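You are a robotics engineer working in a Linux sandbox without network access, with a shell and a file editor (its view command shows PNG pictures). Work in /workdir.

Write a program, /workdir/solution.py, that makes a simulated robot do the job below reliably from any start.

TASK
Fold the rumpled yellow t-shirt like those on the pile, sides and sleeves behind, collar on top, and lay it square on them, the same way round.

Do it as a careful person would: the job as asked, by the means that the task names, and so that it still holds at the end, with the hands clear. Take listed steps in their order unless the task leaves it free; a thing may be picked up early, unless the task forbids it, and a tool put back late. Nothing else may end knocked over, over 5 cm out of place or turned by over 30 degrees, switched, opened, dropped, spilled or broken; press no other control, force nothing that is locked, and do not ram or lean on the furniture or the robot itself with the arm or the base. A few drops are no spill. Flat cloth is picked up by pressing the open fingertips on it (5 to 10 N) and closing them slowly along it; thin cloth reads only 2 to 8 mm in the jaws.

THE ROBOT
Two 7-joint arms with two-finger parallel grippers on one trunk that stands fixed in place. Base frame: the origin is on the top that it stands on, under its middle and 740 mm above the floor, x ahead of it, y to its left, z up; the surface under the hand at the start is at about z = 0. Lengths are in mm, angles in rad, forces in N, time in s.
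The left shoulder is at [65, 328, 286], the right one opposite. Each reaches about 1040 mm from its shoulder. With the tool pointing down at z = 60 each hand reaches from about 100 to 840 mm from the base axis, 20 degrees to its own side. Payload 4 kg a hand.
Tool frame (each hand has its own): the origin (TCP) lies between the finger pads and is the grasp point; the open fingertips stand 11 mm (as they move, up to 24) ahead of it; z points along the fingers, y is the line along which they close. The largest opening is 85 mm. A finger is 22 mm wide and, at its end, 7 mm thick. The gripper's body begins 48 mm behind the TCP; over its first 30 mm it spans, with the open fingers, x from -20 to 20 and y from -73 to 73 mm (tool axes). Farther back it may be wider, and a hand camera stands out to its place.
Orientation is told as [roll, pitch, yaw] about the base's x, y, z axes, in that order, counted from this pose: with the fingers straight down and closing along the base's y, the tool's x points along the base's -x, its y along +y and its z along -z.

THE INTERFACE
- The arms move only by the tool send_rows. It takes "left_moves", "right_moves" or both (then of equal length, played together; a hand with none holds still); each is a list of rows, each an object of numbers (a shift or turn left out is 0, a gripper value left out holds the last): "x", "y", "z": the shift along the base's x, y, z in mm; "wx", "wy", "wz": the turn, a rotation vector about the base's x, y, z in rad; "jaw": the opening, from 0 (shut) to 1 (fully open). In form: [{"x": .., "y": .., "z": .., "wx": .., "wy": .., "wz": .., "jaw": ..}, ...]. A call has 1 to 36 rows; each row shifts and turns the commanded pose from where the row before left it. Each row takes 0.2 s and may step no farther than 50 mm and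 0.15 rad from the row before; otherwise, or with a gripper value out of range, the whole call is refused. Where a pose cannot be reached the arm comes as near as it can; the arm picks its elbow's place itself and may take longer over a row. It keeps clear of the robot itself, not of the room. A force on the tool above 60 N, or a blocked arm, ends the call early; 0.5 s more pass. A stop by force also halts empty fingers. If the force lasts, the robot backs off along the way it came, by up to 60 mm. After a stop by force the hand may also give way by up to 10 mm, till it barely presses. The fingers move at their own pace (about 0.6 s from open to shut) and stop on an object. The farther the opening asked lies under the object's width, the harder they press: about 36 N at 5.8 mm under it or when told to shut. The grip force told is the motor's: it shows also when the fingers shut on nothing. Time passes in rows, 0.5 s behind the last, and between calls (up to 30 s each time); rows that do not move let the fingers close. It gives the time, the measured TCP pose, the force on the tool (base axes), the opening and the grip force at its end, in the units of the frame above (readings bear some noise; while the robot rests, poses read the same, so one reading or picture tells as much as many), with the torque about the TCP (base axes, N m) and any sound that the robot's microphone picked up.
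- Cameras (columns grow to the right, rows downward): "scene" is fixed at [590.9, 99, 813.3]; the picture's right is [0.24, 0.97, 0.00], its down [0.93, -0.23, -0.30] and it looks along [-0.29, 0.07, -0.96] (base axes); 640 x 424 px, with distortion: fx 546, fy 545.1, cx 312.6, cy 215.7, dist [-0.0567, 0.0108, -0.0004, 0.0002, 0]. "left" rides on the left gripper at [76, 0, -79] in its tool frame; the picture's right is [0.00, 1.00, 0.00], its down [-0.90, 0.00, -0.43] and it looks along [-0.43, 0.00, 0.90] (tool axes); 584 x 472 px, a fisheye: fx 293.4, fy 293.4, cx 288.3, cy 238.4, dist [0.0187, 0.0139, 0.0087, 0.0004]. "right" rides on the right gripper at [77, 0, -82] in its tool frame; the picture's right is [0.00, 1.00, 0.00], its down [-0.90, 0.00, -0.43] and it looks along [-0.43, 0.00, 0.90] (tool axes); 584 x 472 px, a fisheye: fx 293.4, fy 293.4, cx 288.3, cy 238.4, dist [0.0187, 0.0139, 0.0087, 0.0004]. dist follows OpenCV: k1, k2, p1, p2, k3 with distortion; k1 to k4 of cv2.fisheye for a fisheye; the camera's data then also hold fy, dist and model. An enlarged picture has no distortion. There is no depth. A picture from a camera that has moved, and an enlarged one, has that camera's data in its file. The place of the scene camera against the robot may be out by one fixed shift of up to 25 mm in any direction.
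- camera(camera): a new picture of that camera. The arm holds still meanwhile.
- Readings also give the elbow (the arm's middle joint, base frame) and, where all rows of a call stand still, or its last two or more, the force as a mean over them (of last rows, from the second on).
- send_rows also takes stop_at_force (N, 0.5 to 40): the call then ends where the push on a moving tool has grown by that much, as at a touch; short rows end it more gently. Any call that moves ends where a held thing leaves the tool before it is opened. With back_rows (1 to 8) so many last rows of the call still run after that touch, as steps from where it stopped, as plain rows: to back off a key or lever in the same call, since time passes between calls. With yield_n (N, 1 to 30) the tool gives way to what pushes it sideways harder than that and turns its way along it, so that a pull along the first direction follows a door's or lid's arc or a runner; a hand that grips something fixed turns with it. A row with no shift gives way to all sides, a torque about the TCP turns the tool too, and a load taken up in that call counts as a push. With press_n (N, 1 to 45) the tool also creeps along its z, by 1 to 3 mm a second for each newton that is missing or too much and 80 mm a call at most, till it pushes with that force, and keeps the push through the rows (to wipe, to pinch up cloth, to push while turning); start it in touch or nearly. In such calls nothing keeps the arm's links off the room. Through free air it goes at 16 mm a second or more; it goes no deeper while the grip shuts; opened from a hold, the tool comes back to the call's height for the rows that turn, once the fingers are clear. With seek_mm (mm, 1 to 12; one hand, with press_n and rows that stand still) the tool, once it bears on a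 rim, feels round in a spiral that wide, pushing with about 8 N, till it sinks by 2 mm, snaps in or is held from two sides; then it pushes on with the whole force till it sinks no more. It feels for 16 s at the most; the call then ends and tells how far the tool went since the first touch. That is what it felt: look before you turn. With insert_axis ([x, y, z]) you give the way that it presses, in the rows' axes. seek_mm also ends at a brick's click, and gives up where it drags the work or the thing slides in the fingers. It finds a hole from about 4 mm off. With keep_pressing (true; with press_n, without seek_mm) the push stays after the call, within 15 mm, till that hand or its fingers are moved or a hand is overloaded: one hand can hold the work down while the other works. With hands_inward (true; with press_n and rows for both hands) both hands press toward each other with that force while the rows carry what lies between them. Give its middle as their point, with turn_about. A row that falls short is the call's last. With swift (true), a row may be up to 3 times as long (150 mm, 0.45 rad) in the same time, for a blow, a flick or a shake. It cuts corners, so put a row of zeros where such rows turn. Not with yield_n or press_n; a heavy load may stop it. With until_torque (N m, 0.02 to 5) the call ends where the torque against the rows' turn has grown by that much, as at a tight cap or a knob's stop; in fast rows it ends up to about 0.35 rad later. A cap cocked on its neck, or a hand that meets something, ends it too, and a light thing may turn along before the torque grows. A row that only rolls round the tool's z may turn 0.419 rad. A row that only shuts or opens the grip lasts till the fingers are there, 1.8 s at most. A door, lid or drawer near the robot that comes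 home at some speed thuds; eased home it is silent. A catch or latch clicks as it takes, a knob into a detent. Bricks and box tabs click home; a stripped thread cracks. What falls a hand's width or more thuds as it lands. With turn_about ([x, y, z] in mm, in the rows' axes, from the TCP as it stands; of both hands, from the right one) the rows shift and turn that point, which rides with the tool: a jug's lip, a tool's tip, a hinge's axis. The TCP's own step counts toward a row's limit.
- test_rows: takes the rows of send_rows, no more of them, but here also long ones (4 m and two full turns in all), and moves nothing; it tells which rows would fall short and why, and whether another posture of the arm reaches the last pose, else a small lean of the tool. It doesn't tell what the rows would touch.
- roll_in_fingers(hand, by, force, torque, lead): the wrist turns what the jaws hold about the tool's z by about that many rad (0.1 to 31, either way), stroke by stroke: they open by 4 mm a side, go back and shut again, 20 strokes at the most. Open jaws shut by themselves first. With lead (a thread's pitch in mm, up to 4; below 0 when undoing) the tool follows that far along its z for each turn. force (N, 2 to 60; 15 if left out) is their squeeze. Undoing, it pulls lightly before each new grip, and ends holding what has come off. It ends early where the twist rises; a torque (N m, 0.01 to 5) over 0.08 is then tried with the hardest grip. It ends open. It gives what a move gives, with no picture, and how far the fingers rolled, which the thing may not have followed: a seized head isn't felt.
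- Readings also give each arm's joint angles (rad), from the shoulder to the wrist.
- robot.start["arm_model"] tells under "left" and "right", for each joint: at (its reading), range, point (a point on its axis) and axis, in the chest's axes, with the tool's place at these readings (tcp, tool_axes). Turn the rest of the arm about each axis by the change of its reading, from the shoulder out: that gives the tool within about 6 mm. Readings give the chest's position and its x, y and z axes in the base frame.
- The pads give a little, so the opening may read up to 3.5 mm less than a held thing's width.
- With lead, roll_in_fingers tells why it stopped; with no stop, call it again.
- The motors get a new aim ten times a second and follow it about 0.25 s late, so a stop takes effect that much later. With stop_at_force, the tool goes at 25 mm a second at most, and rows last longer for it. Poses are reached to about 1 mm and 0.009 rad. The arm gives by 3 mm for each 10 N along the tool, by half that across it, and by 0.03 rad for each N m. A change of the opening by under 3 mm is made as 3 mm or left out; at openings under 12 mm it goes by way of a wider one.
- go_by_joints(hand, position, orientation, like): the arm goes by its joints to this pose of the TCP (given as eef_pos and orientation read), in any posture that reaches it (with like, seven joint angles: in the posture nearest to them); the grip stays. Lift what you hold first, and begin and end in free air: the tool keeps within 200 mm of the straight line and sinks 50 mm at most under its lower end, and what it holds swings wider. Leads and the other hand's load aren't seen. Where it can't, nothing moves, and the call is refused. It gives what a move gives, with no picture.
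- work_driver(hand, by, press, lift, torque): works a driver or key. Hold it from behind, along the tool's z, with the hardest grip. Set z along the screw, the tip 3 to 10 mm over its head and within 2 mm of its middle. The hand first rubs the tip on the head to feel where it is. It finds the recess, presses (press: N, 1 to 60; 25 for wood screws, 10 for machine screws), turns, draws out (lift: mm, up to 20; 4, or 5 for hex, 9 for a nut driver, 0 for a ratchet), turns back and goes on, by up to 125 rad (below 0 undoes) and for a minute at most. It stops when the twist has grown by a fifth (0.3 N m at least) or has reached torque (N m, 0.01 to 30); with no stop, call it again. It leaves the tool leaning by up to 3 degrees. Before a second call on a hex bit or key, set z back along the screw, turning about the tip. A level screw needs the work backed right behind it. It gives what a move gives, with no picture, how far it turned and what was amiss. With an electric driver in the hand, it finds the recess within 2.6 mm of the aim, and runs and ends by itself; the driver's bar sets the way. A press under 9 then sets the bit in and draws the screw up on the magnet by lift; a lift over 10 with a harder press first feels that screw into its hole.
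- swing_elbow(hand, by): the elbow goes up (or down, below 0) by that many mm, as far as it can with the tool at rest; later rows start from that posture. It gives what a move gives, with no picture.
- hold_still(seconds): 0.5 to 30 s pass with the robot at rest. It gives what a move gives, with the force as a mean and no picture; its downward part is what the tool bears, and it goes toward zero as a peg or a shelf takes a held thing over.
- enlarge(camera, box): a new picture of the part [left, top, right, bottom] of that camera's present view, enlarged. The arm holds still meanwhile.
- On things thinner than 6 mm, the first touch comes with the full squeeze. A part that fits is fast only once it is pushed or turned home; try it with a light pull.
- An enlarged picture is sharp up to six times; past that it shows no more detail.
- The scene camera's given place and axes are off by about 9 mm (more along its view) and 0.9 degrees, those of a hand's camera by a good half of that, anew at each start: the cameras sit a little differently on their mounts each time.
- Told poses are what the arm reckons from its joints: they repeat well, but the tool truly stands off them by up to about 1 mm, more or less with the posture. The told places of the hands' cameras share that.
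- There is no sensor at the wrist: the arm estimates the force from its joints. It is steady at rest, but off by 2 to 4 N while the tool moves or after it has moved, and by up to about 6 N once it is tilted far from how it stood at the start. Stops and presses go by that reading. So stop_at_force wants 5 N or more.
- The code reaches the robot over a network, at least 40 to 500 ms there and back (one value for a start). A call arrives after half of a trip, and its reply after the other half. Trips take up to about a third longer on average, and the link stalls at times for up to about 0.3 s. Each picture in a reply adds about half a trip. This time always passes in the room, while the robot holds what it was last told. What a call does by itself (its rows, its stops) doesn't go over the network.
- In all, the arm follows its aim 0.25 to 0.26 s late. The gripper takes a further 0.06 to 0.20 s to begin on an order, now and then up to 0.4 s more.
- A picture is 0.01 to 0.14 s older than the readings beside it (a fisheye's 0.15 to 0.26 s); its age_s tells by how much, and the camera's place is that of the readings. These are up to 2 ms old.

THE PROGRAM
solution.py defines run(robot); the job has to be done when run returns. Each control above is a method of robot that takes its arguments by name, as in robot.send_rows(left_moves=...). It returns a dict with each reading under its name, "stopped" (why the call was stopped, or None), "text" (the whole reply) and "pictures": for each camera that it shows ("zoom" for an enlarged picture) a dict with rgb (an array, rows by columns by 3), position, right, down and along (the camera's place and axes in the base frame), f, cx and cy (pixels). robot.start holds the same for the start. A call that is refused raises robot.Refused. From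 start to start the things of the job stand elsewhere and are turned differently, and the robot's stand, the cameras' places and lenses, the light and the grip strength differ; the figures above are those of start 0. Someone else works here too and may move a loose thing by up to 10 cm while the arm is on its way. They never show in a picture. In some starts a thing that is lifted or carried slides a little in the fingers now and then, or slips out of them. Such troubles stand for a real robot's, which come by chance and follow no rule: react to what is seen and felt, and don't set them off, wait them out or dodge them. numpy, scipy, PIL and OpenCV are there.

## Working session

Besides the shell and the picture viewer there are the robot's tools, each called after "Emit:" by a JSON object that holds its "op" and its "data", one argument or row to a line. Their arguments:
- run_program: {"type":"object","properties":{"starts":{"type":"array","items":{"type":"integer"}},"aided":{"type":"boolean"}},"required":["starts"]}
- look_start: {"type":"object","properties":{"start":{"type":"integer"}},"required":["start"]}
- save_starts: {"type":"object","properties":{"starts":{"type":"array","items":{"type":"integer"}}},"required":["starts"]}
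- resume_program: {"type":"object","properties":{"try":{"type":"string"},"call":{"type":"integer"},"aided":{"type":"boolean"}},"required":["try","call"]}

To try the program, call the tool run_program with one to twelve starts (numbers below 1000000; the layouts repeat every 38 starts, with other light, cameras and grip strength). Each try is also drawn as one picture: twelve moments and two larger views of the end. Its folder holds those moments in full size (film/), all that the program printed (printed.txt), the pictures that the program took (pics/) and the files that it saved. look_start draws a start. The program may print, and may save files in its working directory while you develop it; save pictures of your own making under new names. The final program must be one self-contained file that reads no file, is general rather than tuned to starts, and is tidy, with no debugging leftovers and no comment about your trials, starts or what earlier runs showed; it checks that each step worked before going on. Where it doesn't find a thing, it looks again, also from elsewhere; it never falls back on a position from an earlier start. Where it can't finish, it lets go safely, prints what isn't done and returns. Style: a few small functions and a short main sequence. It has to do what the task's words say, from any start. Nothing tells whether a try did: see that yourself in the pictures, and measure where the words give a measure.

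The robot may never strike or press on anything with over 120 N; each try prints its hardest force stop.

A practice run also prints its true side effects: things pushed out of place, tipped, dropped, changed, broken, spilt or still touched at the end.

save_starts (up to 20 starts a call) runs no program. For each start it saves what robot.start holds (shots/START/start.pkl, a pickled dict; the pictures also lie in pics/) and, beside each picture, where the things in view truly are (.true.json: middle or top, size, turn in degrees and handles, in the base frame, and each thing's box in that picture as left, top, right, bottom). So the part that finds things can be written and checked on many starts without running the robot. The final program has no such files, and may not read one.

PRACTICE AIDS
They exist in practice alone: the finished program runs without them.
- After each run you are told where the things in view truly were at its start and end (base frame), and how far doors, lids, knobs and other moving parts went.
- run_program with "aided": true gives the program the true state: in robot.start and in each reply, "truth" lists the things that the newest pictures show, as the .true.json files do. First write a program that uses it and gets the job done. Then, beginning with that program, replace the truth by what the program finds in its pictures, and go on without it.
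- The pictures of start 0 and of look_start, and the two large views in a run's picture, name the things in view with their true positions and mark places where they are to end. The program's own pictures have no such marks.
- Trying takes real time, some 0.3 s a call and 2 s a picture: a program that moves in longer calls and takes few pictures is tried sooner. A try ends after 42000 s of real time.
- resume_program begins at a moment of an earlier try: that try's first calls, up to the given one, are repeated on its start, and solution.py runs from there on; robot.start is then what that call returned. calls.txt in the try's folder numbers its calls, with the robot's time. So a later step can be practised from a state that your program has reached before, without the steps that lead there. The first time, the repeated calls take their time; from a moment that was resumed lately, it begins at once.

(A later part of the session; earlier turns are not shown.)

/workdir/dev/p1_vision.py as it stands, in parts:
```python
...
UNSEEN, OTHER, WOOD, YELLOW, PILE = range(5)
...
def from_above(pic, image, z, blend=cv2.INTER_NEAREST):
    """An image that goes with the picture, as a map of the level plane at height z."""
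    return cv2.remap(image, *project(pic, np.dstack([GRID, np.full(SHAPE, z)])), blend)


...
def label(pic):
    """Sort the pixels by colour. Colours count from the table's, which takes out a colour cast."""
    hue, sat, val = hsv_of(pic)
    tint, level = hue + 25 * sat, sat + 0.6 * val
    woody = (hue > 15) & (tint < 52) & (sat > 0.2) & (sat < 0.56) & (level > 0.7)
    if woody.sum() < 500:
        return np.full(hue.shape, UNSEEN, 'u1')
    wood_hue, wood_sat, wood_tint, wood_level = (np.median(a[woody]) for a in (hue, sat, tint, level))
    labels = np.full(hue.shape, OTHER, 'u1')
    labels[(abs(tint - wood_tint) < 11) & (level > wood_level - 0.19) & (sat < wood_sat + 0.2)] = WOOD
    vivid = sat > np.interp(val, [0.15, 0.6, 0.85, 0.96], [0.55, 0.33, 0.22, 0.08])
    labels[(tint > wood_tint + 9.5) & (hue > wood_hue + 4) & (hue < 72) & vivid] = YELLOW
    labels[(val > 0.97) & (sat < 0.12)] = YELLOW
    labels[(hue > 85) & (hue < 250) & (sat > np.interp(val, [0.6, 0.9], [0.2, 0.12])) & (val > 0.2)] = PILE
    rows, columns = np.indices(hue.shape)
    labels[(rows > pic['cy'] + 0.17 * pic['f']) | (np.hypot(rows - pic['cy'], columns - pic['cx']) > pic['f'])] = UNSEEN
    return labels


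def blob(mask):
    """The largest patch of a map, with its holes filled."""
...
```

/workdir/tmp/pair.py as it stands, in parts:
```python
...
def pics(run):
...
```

```bash
cd /workdir/dev; cat p4_plan.py; cat p5_steps.py; cat mk.py
```

```text
# ---------------------------------------------------------------- where to work

SIDES = np.array([-1.0, 1.0])
OUTWARD = np.outer(SIDES, [0, 1])
BITE = 36
ONE_HAND = 10


class Bench:
    """The table, the pile, and the site at which the shirt is best spread out and folded."""

    def __init__(self, arms, room, pile):
        self.arms, self.room_map, self.pile = arms, room, pile
        self.half, self.long = 0.85 * pile.width, 1.92 * pile.long
        self.site = self.best_place(self.flat_room, self.folding_cost)

    def room(self, points):
        cells = np.clip(((points - ORIGIN) / CELL).astype(int), 0, np.array(SHAPE) - 1)
        return self.room_map[cells[..., 0], cells[..., 1]]

    def crowding(self, place, shape, give):
        """How badly a shape, given by its left half in shirt sizes, lies over the table's edge or on other things."""
        half = np.array(shape) * [self.long, self.half]
        points = turned(np.vstack([half, half * [1, -1]]), place[..., 2:]) + place[..., None, :2]
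        things = np.vstack([self.arms.posts, self.pile.middle])
        box = np.array([half[:, 0].max() / 2, self.half])
        gaps = np.minimum((abs(turned(things - place[..., None, :2], -place[..., 2:]) - box * [1, 0]) - box).max(-1),
                          length(points[..., None, :] - things).min(-2))
        return (excess(25 - self.room(points), np.tile(give, 2)).sum(-1)
                + excess(40 - self.pile.distance(points).min(-1), 15) + excess(80 - gaps.min(-1), 15))

    def flat_room(self, place):
        shape = [[0, 0], [0, 1], [0.2, 1], [0.4, 1], [0.6, 1], [0.68, 1.3], [0.88, 1], [1, 0.35]]
        return self.crowding(place, shape, [30, 15, 40, 40, 30, 40, 110, 110])

    def hem_room(self, place):
        return self.crowding(place, [[0, 0], [0, 1], [0.2, 1], [0.4, 1], [0.62, 1.2], [0.62, 0]], [30, 15, 50, 80, 200, 120])

    def best_place(self, room, cost):
        """Search for the place of the hem and the collar's direction with the least crowding and cost."""
        chance = np.random.default_rng(0)
        places = chance.uniform([80, -500, -np.pi], [850, 500, np.pi], (30000, 3))
        to_shoulders = [length(places[:, :2] - arm.foot) for arm in self.arms.arm.values()]
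        places = places[np.argsort(room(places) + excess(np.max(to_shoulders, 0) - 720, 50), kind='stable')[:1000]]
        for spread in (50, 25, 12, 6):
            places = places[np.argsort(room(places) + cost(places))[:12]]
            places = np.vstack([places, chance.normal(np.repeat(places, 20, 0), [spread, spread, spread / 250])])
        total = room(places) + cost(places)
        log('place', places[np.argmin(total)] * [1, 1, 57.3], 'room', float(room(places)[np.argmin(total)]), 'total', float(total.min()))  #D
        return places[np.argmin(total)]

    def open_track(self, start, width, place):
        """The track that lays the shirt, held by its sleeves in the frame start, with its hem at a place."""
        return carrying(OUTWARD * width / 2, OUTWARD, start, ahead(place, 0.65 * self.long), 0.7 * self.long, tilt=0)

    def hem_track(self, start, place, turn_over=False, width=None):
        """The track that takes the hem's corners, with the frame start between them, and lays the shirt at a place."""
        grips = OUTWARD * (self.half - 0.7 * BITE if width is None else width / 2)
        return carrying(grips, OUTWARD + [-1 if turn_over else 1, 0], ahead(start, 0, 0 if turn_over else np.pi),
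                        ahead(place, 0.7 * BITE, np.pi), self.long - 10)

    def packet_track(self, start, width, long, hands):
        """The track that takes the packet by its fold, with the frame start on it, and lays it turned over on the pile."""
        grips = OUTWARD * (width / 2 - 20) if hands == 2 else np.zeros((1, 2))
        end = ahead(np.r_[self.pile.middle, heading(-self.pile.up)], long / 2 - CFG.get('over', 40))
        return carrying(grips, grips * 0 + [1, 0], ahead(start, CFG.get('depth', 50)), end, long - 30, self.pile.top + 6, 0.5, CFG.get('bow', 50))

    def folding_cost(self, place, parts=False):
        """How awkward all steps from laying the shirt out to stacking it are at a place."""
        line = self.pile.width / 2
        steps = [self.hem_track(place, place)[..., :3:-1, :, :]]
        for side in SIDES:
            grips = np.array([[30, self.half - BITE], [0.8 * self.long, 0.92 * self.half]]) * [1, side]
            steps.append(placed(folding(grips, grips * [1, -1] + [0, 2 * line * side], grips * 0 + [0, 1], 34, 4), place))
        grips = OUTWARD * (line - 20) + [BITE, 0]
        steps.append(placed(folding(grips, grips + [0.76 * self.long, 0], grips * 0 + [1, 0], 42, 4), place))
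        two, one = (awkward(self.arms, self.packet_track(ahead(place, self.long / 2), 2 * line, self.pile.long, n))
                    for n in (2, 1))
        costs = [awkward(self.arms, step) for step in steps] + [np.minimum(two, one + ONE_HAND)]
        if parts: return costs + [two, one]  #D
        return sum(costs)

    def regrip_costs(self, place):
        """How awkward it is to pinch the hem's corners at a place, with either choice of hands."""
        track = self.hem_track(ahead(place, 0.7 * BITE), place)[..., :2, :, :]
        return np.array([cost for _, cost in ways(self.arms, track)])


# ---------------------------------------------------------------- handling cloth

def pinch(arms, paths, outs, jaw=0.55):
    """Press the open fingers on the cloth's edge and close them. The inner finger stays put, so nothing is dragged."""
    def opened(share, lift=0):
        slide = 42 * jaw * (share if CFG.get('anchor', 1) or jaw < 0.7 else 1)
        return {h: path[0] + [*out * slide, lift, 0, 0, 0, jaw * share] for (h, path), out in zip(paths.items(), outs)}
    if not (arms.travel(opened(1, 100)) and arms.move(opened(1))):
        raise Trouble('the hands did not get to the cloth')
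    arms.move(*map(opened, (1, 0.75, 0.5, 0.25, 0)), press_n=7)
    if not all(map(arms.holds, paths)):
        raise Trouble('a pinch missed the cloth')


def follow(arms, paths, first=1, step=48):
    """Take the held cloth along the paths, leaving out a station that an arm can't get to."""
    stations = [dict(zip(paths, aims)) for aims in zip(*paths.values())][first:]
    while stations and not arms.move(*stations, step=step) and not arms.now['stopped']:
        gaps = [sum(length(aim[:3] - arms.at(h)[:3]) for h, aim in station.items()) for station in stations]
        stations = stations[np.argmin(gaps) + 1:]
    if arms.now['stopped'] or not all(map(arms.holds, paths)):
        raise Trouble(arms.now['stopped'] or 'the cloth slipped from the fingers')


def let_go(arms, hands, jaw=0.35):
    """Open the fingers a little and draw them out the way they point, then up."""
    back = {h: 40 * arms.turn(h).apply([0, 0, 1]) for h in hands}
    arms.move(*({h: arms.at(h, share * back[h] + [0, 0, lift], jaw=jaw) for h in hands}
                for share, lift in ((0, 0), (1, 0), (1, 90))))


def shift_cloth(arms, track, outs, jaw=0.55, step=48):
    """Pinch at the start of a track, follow it and let go."""
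    paths = easiest(arms, track)
    log('track', __import__('inspect').stack()[1].function, float(awkward(arms, track)), *[f'{h}: {np.round(p[0], 2).tolist()} -> {np.round(p[-1], 2).tolist()}' for h, p in paths.items()])  #D
    pinch(arms, paths, outs, jaw)
    follow(arms, paths, step=step)
    let_go(arms, paths, jaw - 0.2)


def frame_between(grips):
    """The frame midway between two grips, with the second on its left."""
    return np.r_[grips.mean(0), heading(grips[1] - grips[0]) - np.pi / 2]


# ---------------------------------------------------------------- spreading the shirt out

def far_corners(bench, shirt):
    """Grips at the two corners of the outline that lie farthest apart, and their outward directions."""
    found = corners(shirt.outline)
    found = found[bench.room(shirt.outline[found]) > 10]
    if len(found) < 2:
        raise Trouble('the shirt shows no corners')
    gaps = length(shirt.outline[found, None] - shirt.outline[None, found])
    pair = found[list(np.unravel_index(np.argmax(gaps), gaps.shape))]
    outs = bends(shirt.outline)[1][pair]
    return shirt.outline[pair] - BITE * outs, outs


def open_out(bench, shirt):
    """Lift the shirt by two corners, draw it taut and lay it down, so that the hem lies free."""
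    arms = bench.arms
    grips, outs = far_corners(bench, shirt)
    wide = grips.mean(0) + unit(grips - grips.mean(0)) * max(length(grips[1] - grips[0]) / 2, 130)
    paths = easiest(arms, pose([grips, wide], [[PINCH_HEIGHT], [130]], heading(outs) + np.pi / 2))
    log('tips', grips, outs, *paths)  #D
    pinch(arms, paths, outs)
    follow(arms, paths)

    def abreast(width):
        return {h: pose([450, side * width / 2], 400, np.pi) for h, side in zip(HANDS, (1, -1))}
    arms.move(abreast(length(wide[1] - wide[0]) + 20))
    arms.move(abreast(600), stop_at_force=6)
    width = length(arms.at('left')[:2] - arms.at('right')[:2]) - 25
    choices = []
    for way, start in enumerate(np.array([[450, 0, np.pi], [450, 0, 0]])):
        def cost(place):
            return ways(arms, bench.open_track(start, width, place))[way][1] + bench.regrip_costs(place).sum(0)
        place = bench.best_place(bench.hem_room, cost)
        choices.append((bench.hem_room(place) + cost(place), ways(arms, bench.open_track(start, width, place))[way][0], place))
    _, paths, place = min(choices, key=lambda choice: choice[0])
    arms.move(abreast(width))
    follow(arms, paths, first=2)
    let_go(arms, HANDS)
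    shirt.see(ahead(place, 0.35 * bench.long)[:2])


def lay_out(bench, shirt):
    """Lay the shirt by its hem: face down at the site, or else where the hands can change places. Tells which."""
    arms, rim = bench.arms, shirt.rim
    tips = rim[[np.argmax(np.where(rim[:, 0] < 100, side * rim[:, 1] - rim[:, 0], -np.inf)) for side in SIDES]]
    outs = turned(unit(OUTWARD - [1, 0]), shirt.place[2])
    grips = shirt.point(tips) - BITE * outs
    start, width = frame_between(grips), length(grips[1] - grips[0]) + 4
    face_up = area(shirt.print_patch()) > 500
    log('print', float(area(shirt.print_patch())), 'width', float(width))  #D
    place = bench.site
    direct = awkward(arms, bench.hem_track(start, place, face_up, width)) < awkward(arms, bench.hem_track(place, place)) + 10
    if not direct:
        def cost(place):
            return awkward(arms, bench.hem_track(start, place, False, width)) + bench.regrip_costs(place).sum(0)
        place = bench.best_place(bench.hem_room, cost)
    shift_cloth(arms, bench.hem_track(start, place, direct and face_up, width), outs)
    shirt.see(ahead(place, 0.45 * bench.long)[:2])
    return direct


def shoulders(bench, shirt):
    """How far from the hem the shoulders lie; it is reckoned where they hang over the table's edge."""
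    if bench.room(shirt.point([[shirt.ends(y)[1], y] for y in (-55, 55)])).max() < 12:
        return bench.long
    return shirt.rim[:, 0].max()


def lies_flat(bench, shirt):
    """Whether the shirt lies face down at its full length, with a square hem."""
    return (shirt.find_hem(1.7 * bench.half, bench.room) > 0.94 and area(shirt.print_patch()) < 300
            and shoulders(bench, shirt) > 0.92 * bench.long)


def spread(bench, shirt):
    """Get the shirt to lie flat and face down at the site."""
    for _ in range(CFG.get('tries', 4)):
        if shirt.find_hem(1.7 * bench.half, bench.room) < 0.9:
            open_out(bench, shirt)
        elif lay_out(bench, shirt) and lies_flat(bench, shirt):
            return
    raise Trouble('the shirt does not come to lie flat')


# ---------------------------------------------------------------- folding and stacking

BODY = np.arange(40.0, 221, 20)


def fold(bench, shirt, grips, ends, outs, land, pull=0.0):
    """Fold the cloth from grips over to ends, both in the shirt's frame, after pulling the shirt back by the hem."""
    track = folding(grips, ends, outs, land)
    pinch_there = placed(track[:1], shirt.place)
    shirt.place = ahead(shirt.place, -pull)
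    track = np.concatenate([pinch_there, placed(track[int(pull == 0):], shirt.place)])
    shift_cloth(bench.arms, track, turned(outs, shirt.place[2]))


def fold_side(bench, shirt, side, line):
    """Fold one side with its sleeve on to the back, about a line that far from the middle."""
    rim, out = shirt.rim * [1, side], np.array([0.0, side])
    usable = (rim[:, 0] > 0.45 * bench.long) & (bench.room(shirt.outline) > 20)
    sleeve = np.argmax(np.where(usable, rim[:, 1] + 0.3 * rim[:, 0], -np.inf))
    outs = np.array([out, unit(out + bends(shirt.rim)[1][sleeve])])
    grips = np.array([[30, shirt.edges(45)[int(side > 0)]], shirt.rim[sleeve]]) - outs * [[BITE - 5], [BITE]]
    ends = grips * [1, -1] + out * 2 * (line + CFG.get('slack', 4))
    log('side', side, grips, ends)  #D
    fold(bench, shirt, grips, ends, outs, 34)
    shirt.see()
    log('edges', [shirt.edges(v).round().tolist() for v in (15, 60, 120, 200, 270, 330, 380)], shirt.ends(0))  #D


def fold_sides(bench, shirt):
    """Fold both sides in, so that the shirt is as wide as the pile."""
    line = bench.pile.width / 2
    edges = np.array([shirt.edges(level) for level in BODY])
    shirt.align(BODY, edges.mean(1))
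    half = np.median(np.diff(edges)) / 2
    log('flat', shirt.place * [1, 1, 57.3], float(half), shirt.ends(0), shirt.rim[:, 0].max())  #D
    fold_side(bench, shirt, -1, line)
    shirt.align(BODY, [shirt.edges(level)[1] - half for level in BODY])
    folded = np.median([shirt.edges(level)[0] for level in BODY])
    fold_side(bench, shirt, 1, line + np.clip(folded + line, -15, 15) / 2)


def fold_half(bench, shirt):
    """Fold the hem up to the shoulders, so that the shirt is as long as the pile."""
    levels = np.linspace(40, shirt.ends(0)[1] - 50, 12)
    shirt.align(levels, [shirt.edges(level).mean() for level in levels])
    across = shirt.edges(35) - 20 * SIDES
    grips = np.array([[shirt.ends(y)[0] + BITE, y] for y in across])
    crease = shoulders(bench, shirt) - bench.pile.long
    pull = np.clip(-15 - bench.room(shirt.point([crease + bench.pile.long, 0])), 0, 70)
    ends = np.column_stack([[2 * crease - BITE - CFG.get('loss', 5)] * 2, across])
    log('half', shirt.place * [1, 1, 57.3], grips, ends, float(pull))  #D
    fold(bench, shirt, grips, ends, np.array([[-1.0, 0]] * 2), 42, pull)
    shirt.see(shirt.point([crease + bench.pile.long / 2, 0]), 10)
    log('packet', shirt.rim.min(0), shirt.rim.max(0), [shirt.ends(v).round().tolist() for v in (-70, 0, 70)])  #D


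def stack(bench, shirt):
    """Take the packet by its fold and lay it, turned over, on the pile."""
    arms = bench.arms
    bench.pile = Pile(find(arms, PILE, bench.pile.middle, bench.pile.top)[0])
    across = np.arange(-60, 61, 15)
    slope, crease = np.polyfit(across, [shirt.ends(y)[0] for y in across], 1)
    right, left = shirt.edges(crease + 40)
    start = np.r_[shirt.point([crease, (right + left) / 2]), shirt.place[2] - np.arctan(slope)]
    tracks = [bench.packet_track(start, left - right, shoulders(bench, shirt) - crease, hands) for hands in (2, 1)]
    log('carry', [float(awkward(arms, t)) for t in tracks], float(slope))  #D
    track = tracks[int(awkward(arms, tracks[0]) > awkward(arms, tracks[1]) + CFG.get('one', ONE_HAND))]
    shift_cloth(arms, track, [-toward(start[2])] * 2, 0.75, 30)
    shirt.see(bench.pile.middle, bench.pile.top + 12)
    shirt.place = np.r_[bench.pile.middle, heading(bench.pile.up)]
    log('end', shirt.rim.min(0), shirt.rim.max(0), 'fill', float(area(shirt.mask) / np.prod(np.ptp(shirt.rim, axis=0)))); truth('end', arms.seen)  #D
    end_pictures(arms, bench.pile)  #D


def survey(arms):
    """Find the shirt, the pile and the table's edges."""
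    shirt = Shirt(arms)
    for hand in HANDS:
        calibrate(arms, hand, shirt.middle)
    pics = [pic for spot in SURVEY for pic in look(arms, spot)]
    seen = patch(pics, PILE, 30)
    pile = Pile(find(arms, PILE, GRID[seen].mean(0) if seen.any() else SURVEY[0], 30)[0])
    bench = Bench(arms, table_room(pics, arms.posts), pile)
    log('costs', np.array(bench.folding_cost(bench.site, True))); show_bench(bench, pics)  #D
    return bench, shirt


def run(robot):
    configure(robot)  #D
    arms = Arms(robot)
    arms.unwind()
    try:
        bench, shirt = survey(arms)
        shirt.see()
        spread(bench, shirt)
        fold_sides(bench, shirt)
        fold_half(bench, shirt)
        stack(bench, shirt)
    except Trouble as why:
        print('Not done:', why)
        log('TROUBLE', why)  #D
        let_go(arms, HANDS)
import sys,pickle
# mk.py "{start: cfg, ...}"  -> solution.py with a debug lookup of settings by start
cfg=eval(sys.argv[1]) if len(sys.argv)>1 else {}
keys={}
for s,c in cfg.items():
    d=pickle.load(open(f'/workdir/shots/{s}/start.pkl','rb'))
    keys[round(float(d['pictures']['scene']['position'][0]*7+d['pictures']['scene']['position'][1]))]=c
assert len(keys)==len(cfg)
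src=''.join(open('/workdir/dev/'+f).read() for f in ('p1_vision.py','p0_debug.py','p2_motion.py','p3_look.py','p4_plan.py','p5_steps.py'))
src+=f"\n\ndef configure(robot):\n    p=robot.start['pictures']['scene']['position']\n    CFG.update({keys}.get(round(float(p[0]*7+p[1])),{{}})); log('cfg', CFG)\n"
open('/workdir/solution.py','w').write(src)
```

```bash
cd /workdir; cat tmp/pair.py; echo ------; cat tmp/col.py; echo ------; cat tmp/plan.py; echo -----; cat tmp/mock.py; echo ----; cat tmp/geo.py; cat dev/mont.py; ls runs | tail -30
```

```text
import sys,glob,re,numpy as np,cv2
from geo import load
exec(open('/workdir/dev/p1_vision.py').read())
def pics(run):
    d=f'/workdir/runs/{run}'
    cal={m[0]:np.array(eval(m[1])) for m in re.findall(r'calib (\w+) (\[.*?\])',open(d+'/log.txt').read())}
    fs=sorted(glob.glob(d+'/pics/*.png')); out=[]
    for a,b in zip(fs,fs[1:]):
        if a.endswith('left.png') and b.endswith('right.png') and int(b.split('/')[-1][:3])==int(a.split('/')[-1][:3])+1:
            pr=[]
            for f,h in ((a,'left'),(b,'right')):
                p=load(f); ey=unit(p['right'][:2]); p['position'][:2]-=cal[h][0]*-left_of(ey)+cal[h][1]*ey; p['labels']=label(p); p['name']=f.split('/')[-1][:3]; pr.append(p)
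            out.append(pr)
    return out
if __name__=='__main__':
  ims=[]
  for spec in sys.argv[1:]:
    run,i=spec.split(':'); pr=pics(run)[int(i)]
    ms=[blob(from_above(p,p['labels'],4)==YELLOW) for p in pr]; c=np.argwhere(ms[0]|ms[1]).mean(0).astype(int)
    for p in pr:
        im=from_above(p,p['rgb'],4,cv2.INTER_LINEAR)[...,::-1].copy()
        for m,col in zip(ms,((255,0,0),(0,0,255))): cv2.drawContours(im,cv2.findContours(m.astype('u1'),cv2.RETR_EXTERNAL,cv2.CHAIN_APPROX_NONE)[0],-1,col,1)
        im=np.pad(im,((140,140),(140,140),(0,0)))[c[0]:c[0]+280,c[1]:c[1]+280][::-1,::-1].copy(); cv2.putText(im,run[4:]+' '+p['name'],(3,12),0,.4,(0,0,0)); ims.append(im)
  ims+=[ims[0]*0]*(-len(ims)%4)
  cv2.imwrite('v.png',cv2.resize(np.vstack([np.hstack(ims[i:i+4]) for i in range(0,len(ims),4)]),None,fx=1.5,fy=1.5))
------
import sys,glob,re,numpy as np,cv2,pickle,json
from geo import load
exec(open('/workdir/dev/p1_vision.py').read())
seen=set()
for d in sorted(glob.glob('/workdir/runs/00[5679]_start*'),reverse=True):
    s=int(d.split('start')[1])
    if s in seen: continue
    fs=sorted(glob.glob(d+'/pics/*.png'))
    for h in HANDS:
        best=None
        for f in [f for f in fs if f.endswith(h+'.png')][-6:]:
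            p=load(f)
            if p['position'][2]<480 or p['along'][2]>-.8: continue
            L=label(p); box=(slice(110,190),slice(350,420) if h=='left' else slice(160,230))
            v=p['rgb'][box].reshape(-1,3).astype(float); sc=np.median(v[:,1]/v[:,0])*1.0
            if sc>0.88 and sc<1.15 and (best is None or v[:,1].mean()>best[0]): best=(v[:,1].mean(),v,p,L,f)
        if best:
            _,v,p,L,f=best; seen.add(s); w=p['rgb'][L==WOOD]; o=p['rgb'][:60,150:430][L[:60,150:430]==OTHER]; g=p['rgb'][L==PILE]
            top=v[v[:,2]>=np.percentile(v[:,2],90)]
            print(s,h[0],'shirt',np.median(v,0).astype(int),'pale',np.median(top,0).astype(int),'wood',np.median(w,0).astype(int),np.percentile(w[:,1],98).astype(int),'floor',np.percentile(o,90,axis=0).astype(int) if len(o)>300 else '','pile',np.median(g,0).astype(int) if len(g)>300 else '','max',p['rgb'].reshape(-1,3).max(0))
------
import pickle,numpy as np,cv2,time,sys
src=''.join(open('/workdir/dev/'+f).read() for f in ('p1_vision.py','p2_motion.py','p3_look.py','p4_plan.py'))
def log(*a): pass
CFG={}
exec(src)
class R: start=pickle.load(open('/workdir/shots/1/start.pkl','rb'))
arms=Arms(R)
L=pickle.load(open('/workdir/tmp/layouts.pkl','rb'))
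lay={}
for s,d in L.items():
    yaw=91 if s in (1,4,7,8,9,11,16,17,23,26,29,30,31,32,34,35,36) else 136 if s in (0,6,15,19,28,33) else 1 if s in (13,24) else 46
    c={3:(800,200),10:(830,280),12:(820,275),22:(750,420),13:(870,-200),24:(960,-190)}.get(s,d['pile'])
    lay.setdefault((int(round(c[0],-1)),int(round(c[1],-1)),yaw),s)
def world(x,y,yaw):
    p=Pile.__new__(Pile); p.middle=np.array([x,y],float); p.up=toward(np.radians(yaw+89)); p.width,p.long,p.top=185,222,42
    d=GRID-p.middle; far=-d@p.up; lf=d@left_of(-p.up)
    return np.minimum.reduce([208-far,far+692,163-lf,lf+1037]),p
if __name__=='__main__':
  ims=[]
  for key,s in sorted(lay.items(),key=lambda k:(k[0][2],k[0][0])):
    if len(sys.argv)>1 and str(s) not in sys.argv[1].split(','): continue
    room,p=world(*key); t=time.time(); b=Bench(arms,room,p); t=time.time()-t
    parts=np.round(b.folding_cost(b.site,True),1)
    res=[]
    for i in (0,1):
        def cost(pl): return ways(arms,b.open_track(np.array([430,0,[np.pi,0][i]]),410,pl))[i][1]+b.regrip_costs(pl).sum(0)
        pl=b.best_place(b.hem_room,cost); res.append((float(b.hem_room(pl)+cost(pl)),pl))
    c,pl=min(res,key=lambda r:r[0])
    print(s,key,'site',(b.site*[1,1,57.3]).round(),'room',b.flat_room(b.site).round(1),parts,'| open',(pl*[1,1,57.3]).round(),round(c,1),b.hem_room(pl).round(1),b.regrip_costs(pl).round(1),'t',round(t,1))
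    im=np.where(room[...,None]>0,[150,190,220],[90,90,90]).astype('u1'); im[p.distance(GRID)<0]=[80,200,80]
    px=lambda P:((P-ORIGIN)/CELL)[...,::-1].astype('i4')
    for q in arms.posts: cv2.circle(im,tuple(px(q).tolist()),25,(255,255,255),-1)
    h=np.array([[0,158],[262,158],[270,210],[385,160],[428,60],[412,0]]); sh=np.vstack([h,(h*[1,-1])[::-1]])
    cv2.fillPoly(im,[px(turned(sh,b.site[2])+b.site[:2])],(40,220,240))
    cv2.polylines(im,[px(turned(np.array([[270,158],[0,158],[0,-158],[270,-158.]]),pl[2])+pl[:2])],False,(200,0,0),3)
    im=cv2.resize(im[80:680,100:750][::-1,::-1],(260,240),interpolation=cv2.INTER_AREA); cv2.putText(im,str(s),(5,20),0,.7,(0,0,255),2); ims.append(im)
  ims+=[ims[0]*0]*(-len(ims)%6)
  cv2.imwrite('/workdir/tmp/v.png',np.vstack([np.hstack(ims[i:i+6]) for i in range(0,len(ims),6)]))
-----
# ideal robot + scripted shirt outlines, to catch errors in the steps
import sys,pickle,numpy as np,cv2,os
sys.path.insert(0,'/workdir/tmp'); os.chdir('/workdir/tmp')
src=''.join(open('/workdir/dev/'+f).read() for f in ('p1_vision.py','p0_debug.py','p2_motion.py','p3_look.py','p4_plan.py','p5_steps.py'))
exec(src)
def log(*a):
    if not str(a[0]).startswith('  '): print(*[np.round(x,2).tolist() if isinstance(x,(np.ndarray,float)) else x for x in a])
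def show(*a,**k): pass
show_bench=end_pictures=show
def variant(r): return 0
import plan
class Robot:
    def __init__(s,n):
        s.start=pickle.load(open(f'/workdir/shots/{n}/start.pkl','rb')); s.r=dict(s.start); s.r['stopped']=None; s.r['text']=''; s.n=0
    def go_by_joints(s,hand,position,orientation,like): s.r=dict(s.r); s.r[hand+'_eef_pos']=position; s.r[hand+'_orientation']=orientation; return s.r
    def send_rows(s,**k):
        s.r=dict(s.r); s.r['stopped']=None
        for h in HANDS:
            rows=k.get(h+'_moves',[])
            if 'stop_at_force' in k: rows=rows[:len(rows)//2]; s.r['stopped']='force'
            for w in rows:
                assert np.linalg.norm([w['x'],w['y'],w['z']])<=50 and np.linalg.norm([w['wx'],w['wy'],w['wz']])<=.15 and 0<=w['jaw']<=1,w
                s.r[h+'_eef_pos']=(np.array(s.r[h+'_eef_pos'])+[w['x'],w['y'],w['z']]).tolist()
                s.r[h+'_orientation']=(Rotation.from_rotvec([w['wx'],w['wy'],w['wz']])*Rotation.from_euler('xyz',s.r[h+'_orientation'])).as_euler('xyz').tolist()
                s.r[h+'_gripper_width']=max(3,85*w['jaw']); s.n+=1
        return s.r
    def camera(s,camera): return {'pictures':s.start['pictures']}
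def poly(P): return cv2.fillPoly(np.zeros(SHAPE,'u1'),[((P-ORIGIN)/CELL)[:,::-1].astype('i4')],1)>0
H=np.array([[0,158],[262,158],[270,205],[330,195],[385,160],[428,60],[412,0.]]); FULL=np.vstack([H,(H*[1,-1])[::-1]])
n=int(sys.argv[1]); key=[k for k,v in plan.lay.items() if v==n][0]; room,pl=plan.world(*key); d=plan.L[n]
state={'P':None}
def find(arms,kind,spot,z):
    look(arms,np.array(spot,float)); return [None],poly(state['P'])&(room>0)
_Pile=Pile
def Pile(p):
    q=_Pile.__new__(_Pile); q.__dict__.update(pl.__dict__); return q
def calibrate(*a): pass
def patch(*a): return pl.distance(GRID)<0
def table_room(*a): return room
Shirt.print_patch=lambda s,z=4: np.zeros(SHAPE,bool)
t=d['tips']; e=left_of(unit(t[1]-t[0]))*70; state['P']=np.array([t[0],t.mean(0)+e,t[1],t.mean(0)-e])
_see=Shirt.see; last={}
_ot,_ht=Bench.open_track,Bench.hem_track
def see(s,spot=None,z=4):
    import inspect; fr=inspect.stack()[1]; f=fr.function; v=fr.frame.f_locals
    W=lambda P,p:turned(P,p[2])+p[:2]
    if f=='open_out': state['P']=W(np.minimum(FULL,[275,999]),v['place'])
    if f=='lay_out': state['L']=FULL.copy(); state['pl']=v['place']
    if f=='fold_side': state['L'][:,1]=v['side']*np.minimum(v['side']*state['L'][:,1],92)
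    if f=='fold_half': state['L'][:,0]=np.maximum(state['L'][:,0],206)
    if f=='stack': state['pl']=np.r_[pl.middle-pl.up*317,heading(pl.up)]
    if f in('lay_out','fold_side','fold_half','stack'): state['P']=W(state['L'],state['pl'])
    s.arms.seen={}; _see(s,spot,z)
Shirt.see=see
r=Robot(n); run(r); print('rows',r.n)
----
import numpy as np, cv2
def project(pic, P):
    d = np.asarray(P, float) - pic['position']
    x, y, z = d @ pic['right'], d @ pic['down'], d @ pic['along']
    k = pic.get('dist'); 
    if pic.get('model') == 'fisheye':
        r = np.hypot(x, y) + 1e-9; t = np.arctan2(r, z)
        s = t*(1+k[0]*t**2+k[1]*t**4+k[2]*t**6+k[3]*t**8)/r
        u, v = x*s, y*s; ok = t < 1.15
    else:
        ok = z > 1; z = np.maximum(z, 1)
        u, v = x/z, y/z
        if k is not None:
            r2 = u*u+v*v; ok &= r2 < 1.5
            s = 1+k[0]*r2+k[1]*r2**2+k[4]*r2**3
            u, v = u*s+2*k[2]*u*v+k[3]*(r2+2*u*u), v*s+k[2]*(r2+2*v*v)+2*k[3]*u*v
    U = pic['f']*u+pic['cx']; V = pic.get('fy', pic['f'])*v+pic['cy']
    return np.where(ok, U, -1e4), np.where(ok, V, -1e4)
def ortho(pic, x0=-400, x1=1000, y0=-900, y1=900, res=4, z=0):
    xs = np.arange(x1, x0, -res); ys = np.arange(y1, y0, -res)
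    X, Y = np.meshgrid(xs, ys, indexing='ij')
    u, v = project(pic, np.stack([X, Y, 0*X+z], -1))
    return cv2.remap(pic['rgb'], u.astype('f4'), v.astype('f4'), cv2.INTER_LINEAR)
import json
def load(f):
    p=json.load(open(f[:-4]+'.json'))
    p={k:(np.array(v) if isinstance(v,list) else v) for k,v in p.items()}
    p['rgb']=cv2.imread(f)[...,::-1].copy(); return p
import sys,cv2,numpy as np,os
# usage: mont.py cols cellwidth files...
cols=int(sys.argv[1]); W=int(sys.argv[2]); fs=sys.argv[3:]
ims=[]
for f in fs:
    m=cv2.imread(f)
    if m is None: continue
    m=cv2.resize(m,(W,int(m.shape[0]*W/m.shape[1])),interpolation=cv2.INTER_AREA if W<m.shape[1] else cv2.INTER_CUBIC)
    p=f.split('/'); lab=([x for x in p if 'start' in x] or [''])[0]+' '+p[-1][:-4]
    cv2.putText(m,lab,(4,14),0,.45,(0,0,0),3); cv2.putText(m,lab,(4,14),0,.45,(255,255,255),1); ims.append(m)
H=max(m.shape[0] for m in ims); R=-(-len(ims)//cols)
c=np.zeros((R*H,cols*W,3),'u1')
for i,m in enumerate(ims): c[i//cols*H:i//cols*H+m.shape[0], i%cols*W:i%cols*W+W]=m
cv2.imwrite(os.environ.get('O','/workdir/tmp/v.png'),c)
007_start17
007_start29
007_start30
007_start31
007_start34
007_start35
007_start36
007_start4
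007_start7
007_start9
008_start1
008_start17
008_start30
008_start35
008_start36
008_start4
008_start7
008_start9
009_start0
009_start1
009_start11
009_start13
009_start17
009_start2
009_start3
009_start32
009_start37
009_start7
009_start8
009_start9
```

```bash
cd /workdir/dev; python3 - <<'E'
s=open('p1_vision.py').read()
old=s[s.index("    wood_hue, wood_sat, wood_tint"):s.index("    rows, columns = np.indices(hue.shape)")]
new='''    wood_hue, wood_sat, wood_val, wood_tint, wood_level = (np.median(a[woody]) for a in (hue, sat, val, tint, level))
    labels = np.full(hue.shape, OTHER, 'u1')
    labels[(abs(tint - wood_tint) < 11) & (level > wood_level - 0.19) & (sat < wood_sat + 0.2)] = WOOD
    labels[(hue > 85) & (hue < 250) & (sat > np.interp(val, [0.6, 0.9], [0.2, 0.12])) & (val > 0.2)] = PILE
    vivid = sat > np.interp(val, [0.15, 0.6, 0.85, 0.96], [0.55, 0.33, 0.22, 0.08])
    pale = (val > 1.03 * wood_val) & (hue > wood_hue + 12) & (hue < 100) & (sat > 0.05) & (sat < 0.3) & (hue + 200 * sat < 125)
    labels[(tint > wood_tint + 9.5) & (hue > wood_hue + 4) & (hue < 72) & vivid | pale | (val > 0.97) & (sat < 0.12)] = YELLOW
'''
open('p1_vision.py','w').write(s.replace(old,new))
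E
cd ../tmp; cat > iou.py <<'E'
import glob,sys
from pair import *
for d in sorted(glob.glob('/workdir/runs/009_*')):
    run=d.split('/')[-1]; r=[]
    for pr in pics(run)[6:]:
        ms=[blob(from_above(p,p['labels'],4)==YELLOW) for p in pr]
        r.append(f"{(ms[0]&ms[1]).sum()/max(1,(ms[0]|ms[1]).sum()):.2f}")
    print(run,*r)
E
python3 iou.py; python3 pair.py 009_start13:7 009_start13:8 009_start3:7 009_start0:7
```

```text
009_start0 0.90 0.89 0.95 0.97 0.97
009_start1 0.82 0.89 0.93 0.90 0.94 0.95
009_start11 0.92 0.89 0.93
009_start13 0.60 0.89 0.95 0.95 0.96 0.95
009_start17 0.93 0.93
009_start2 0.73 0.94 0.96 0.77 0.75 0.97 0.97
009_start3 0.58 0.93 0.98 0.98
009_start32 0.83 0.90 0.92
009_start37 0.40 0.91
009_start7 0.86 0.88 0.95
009_start8 0.89 0.95 0.93
009_start9 0.84 0.92
```

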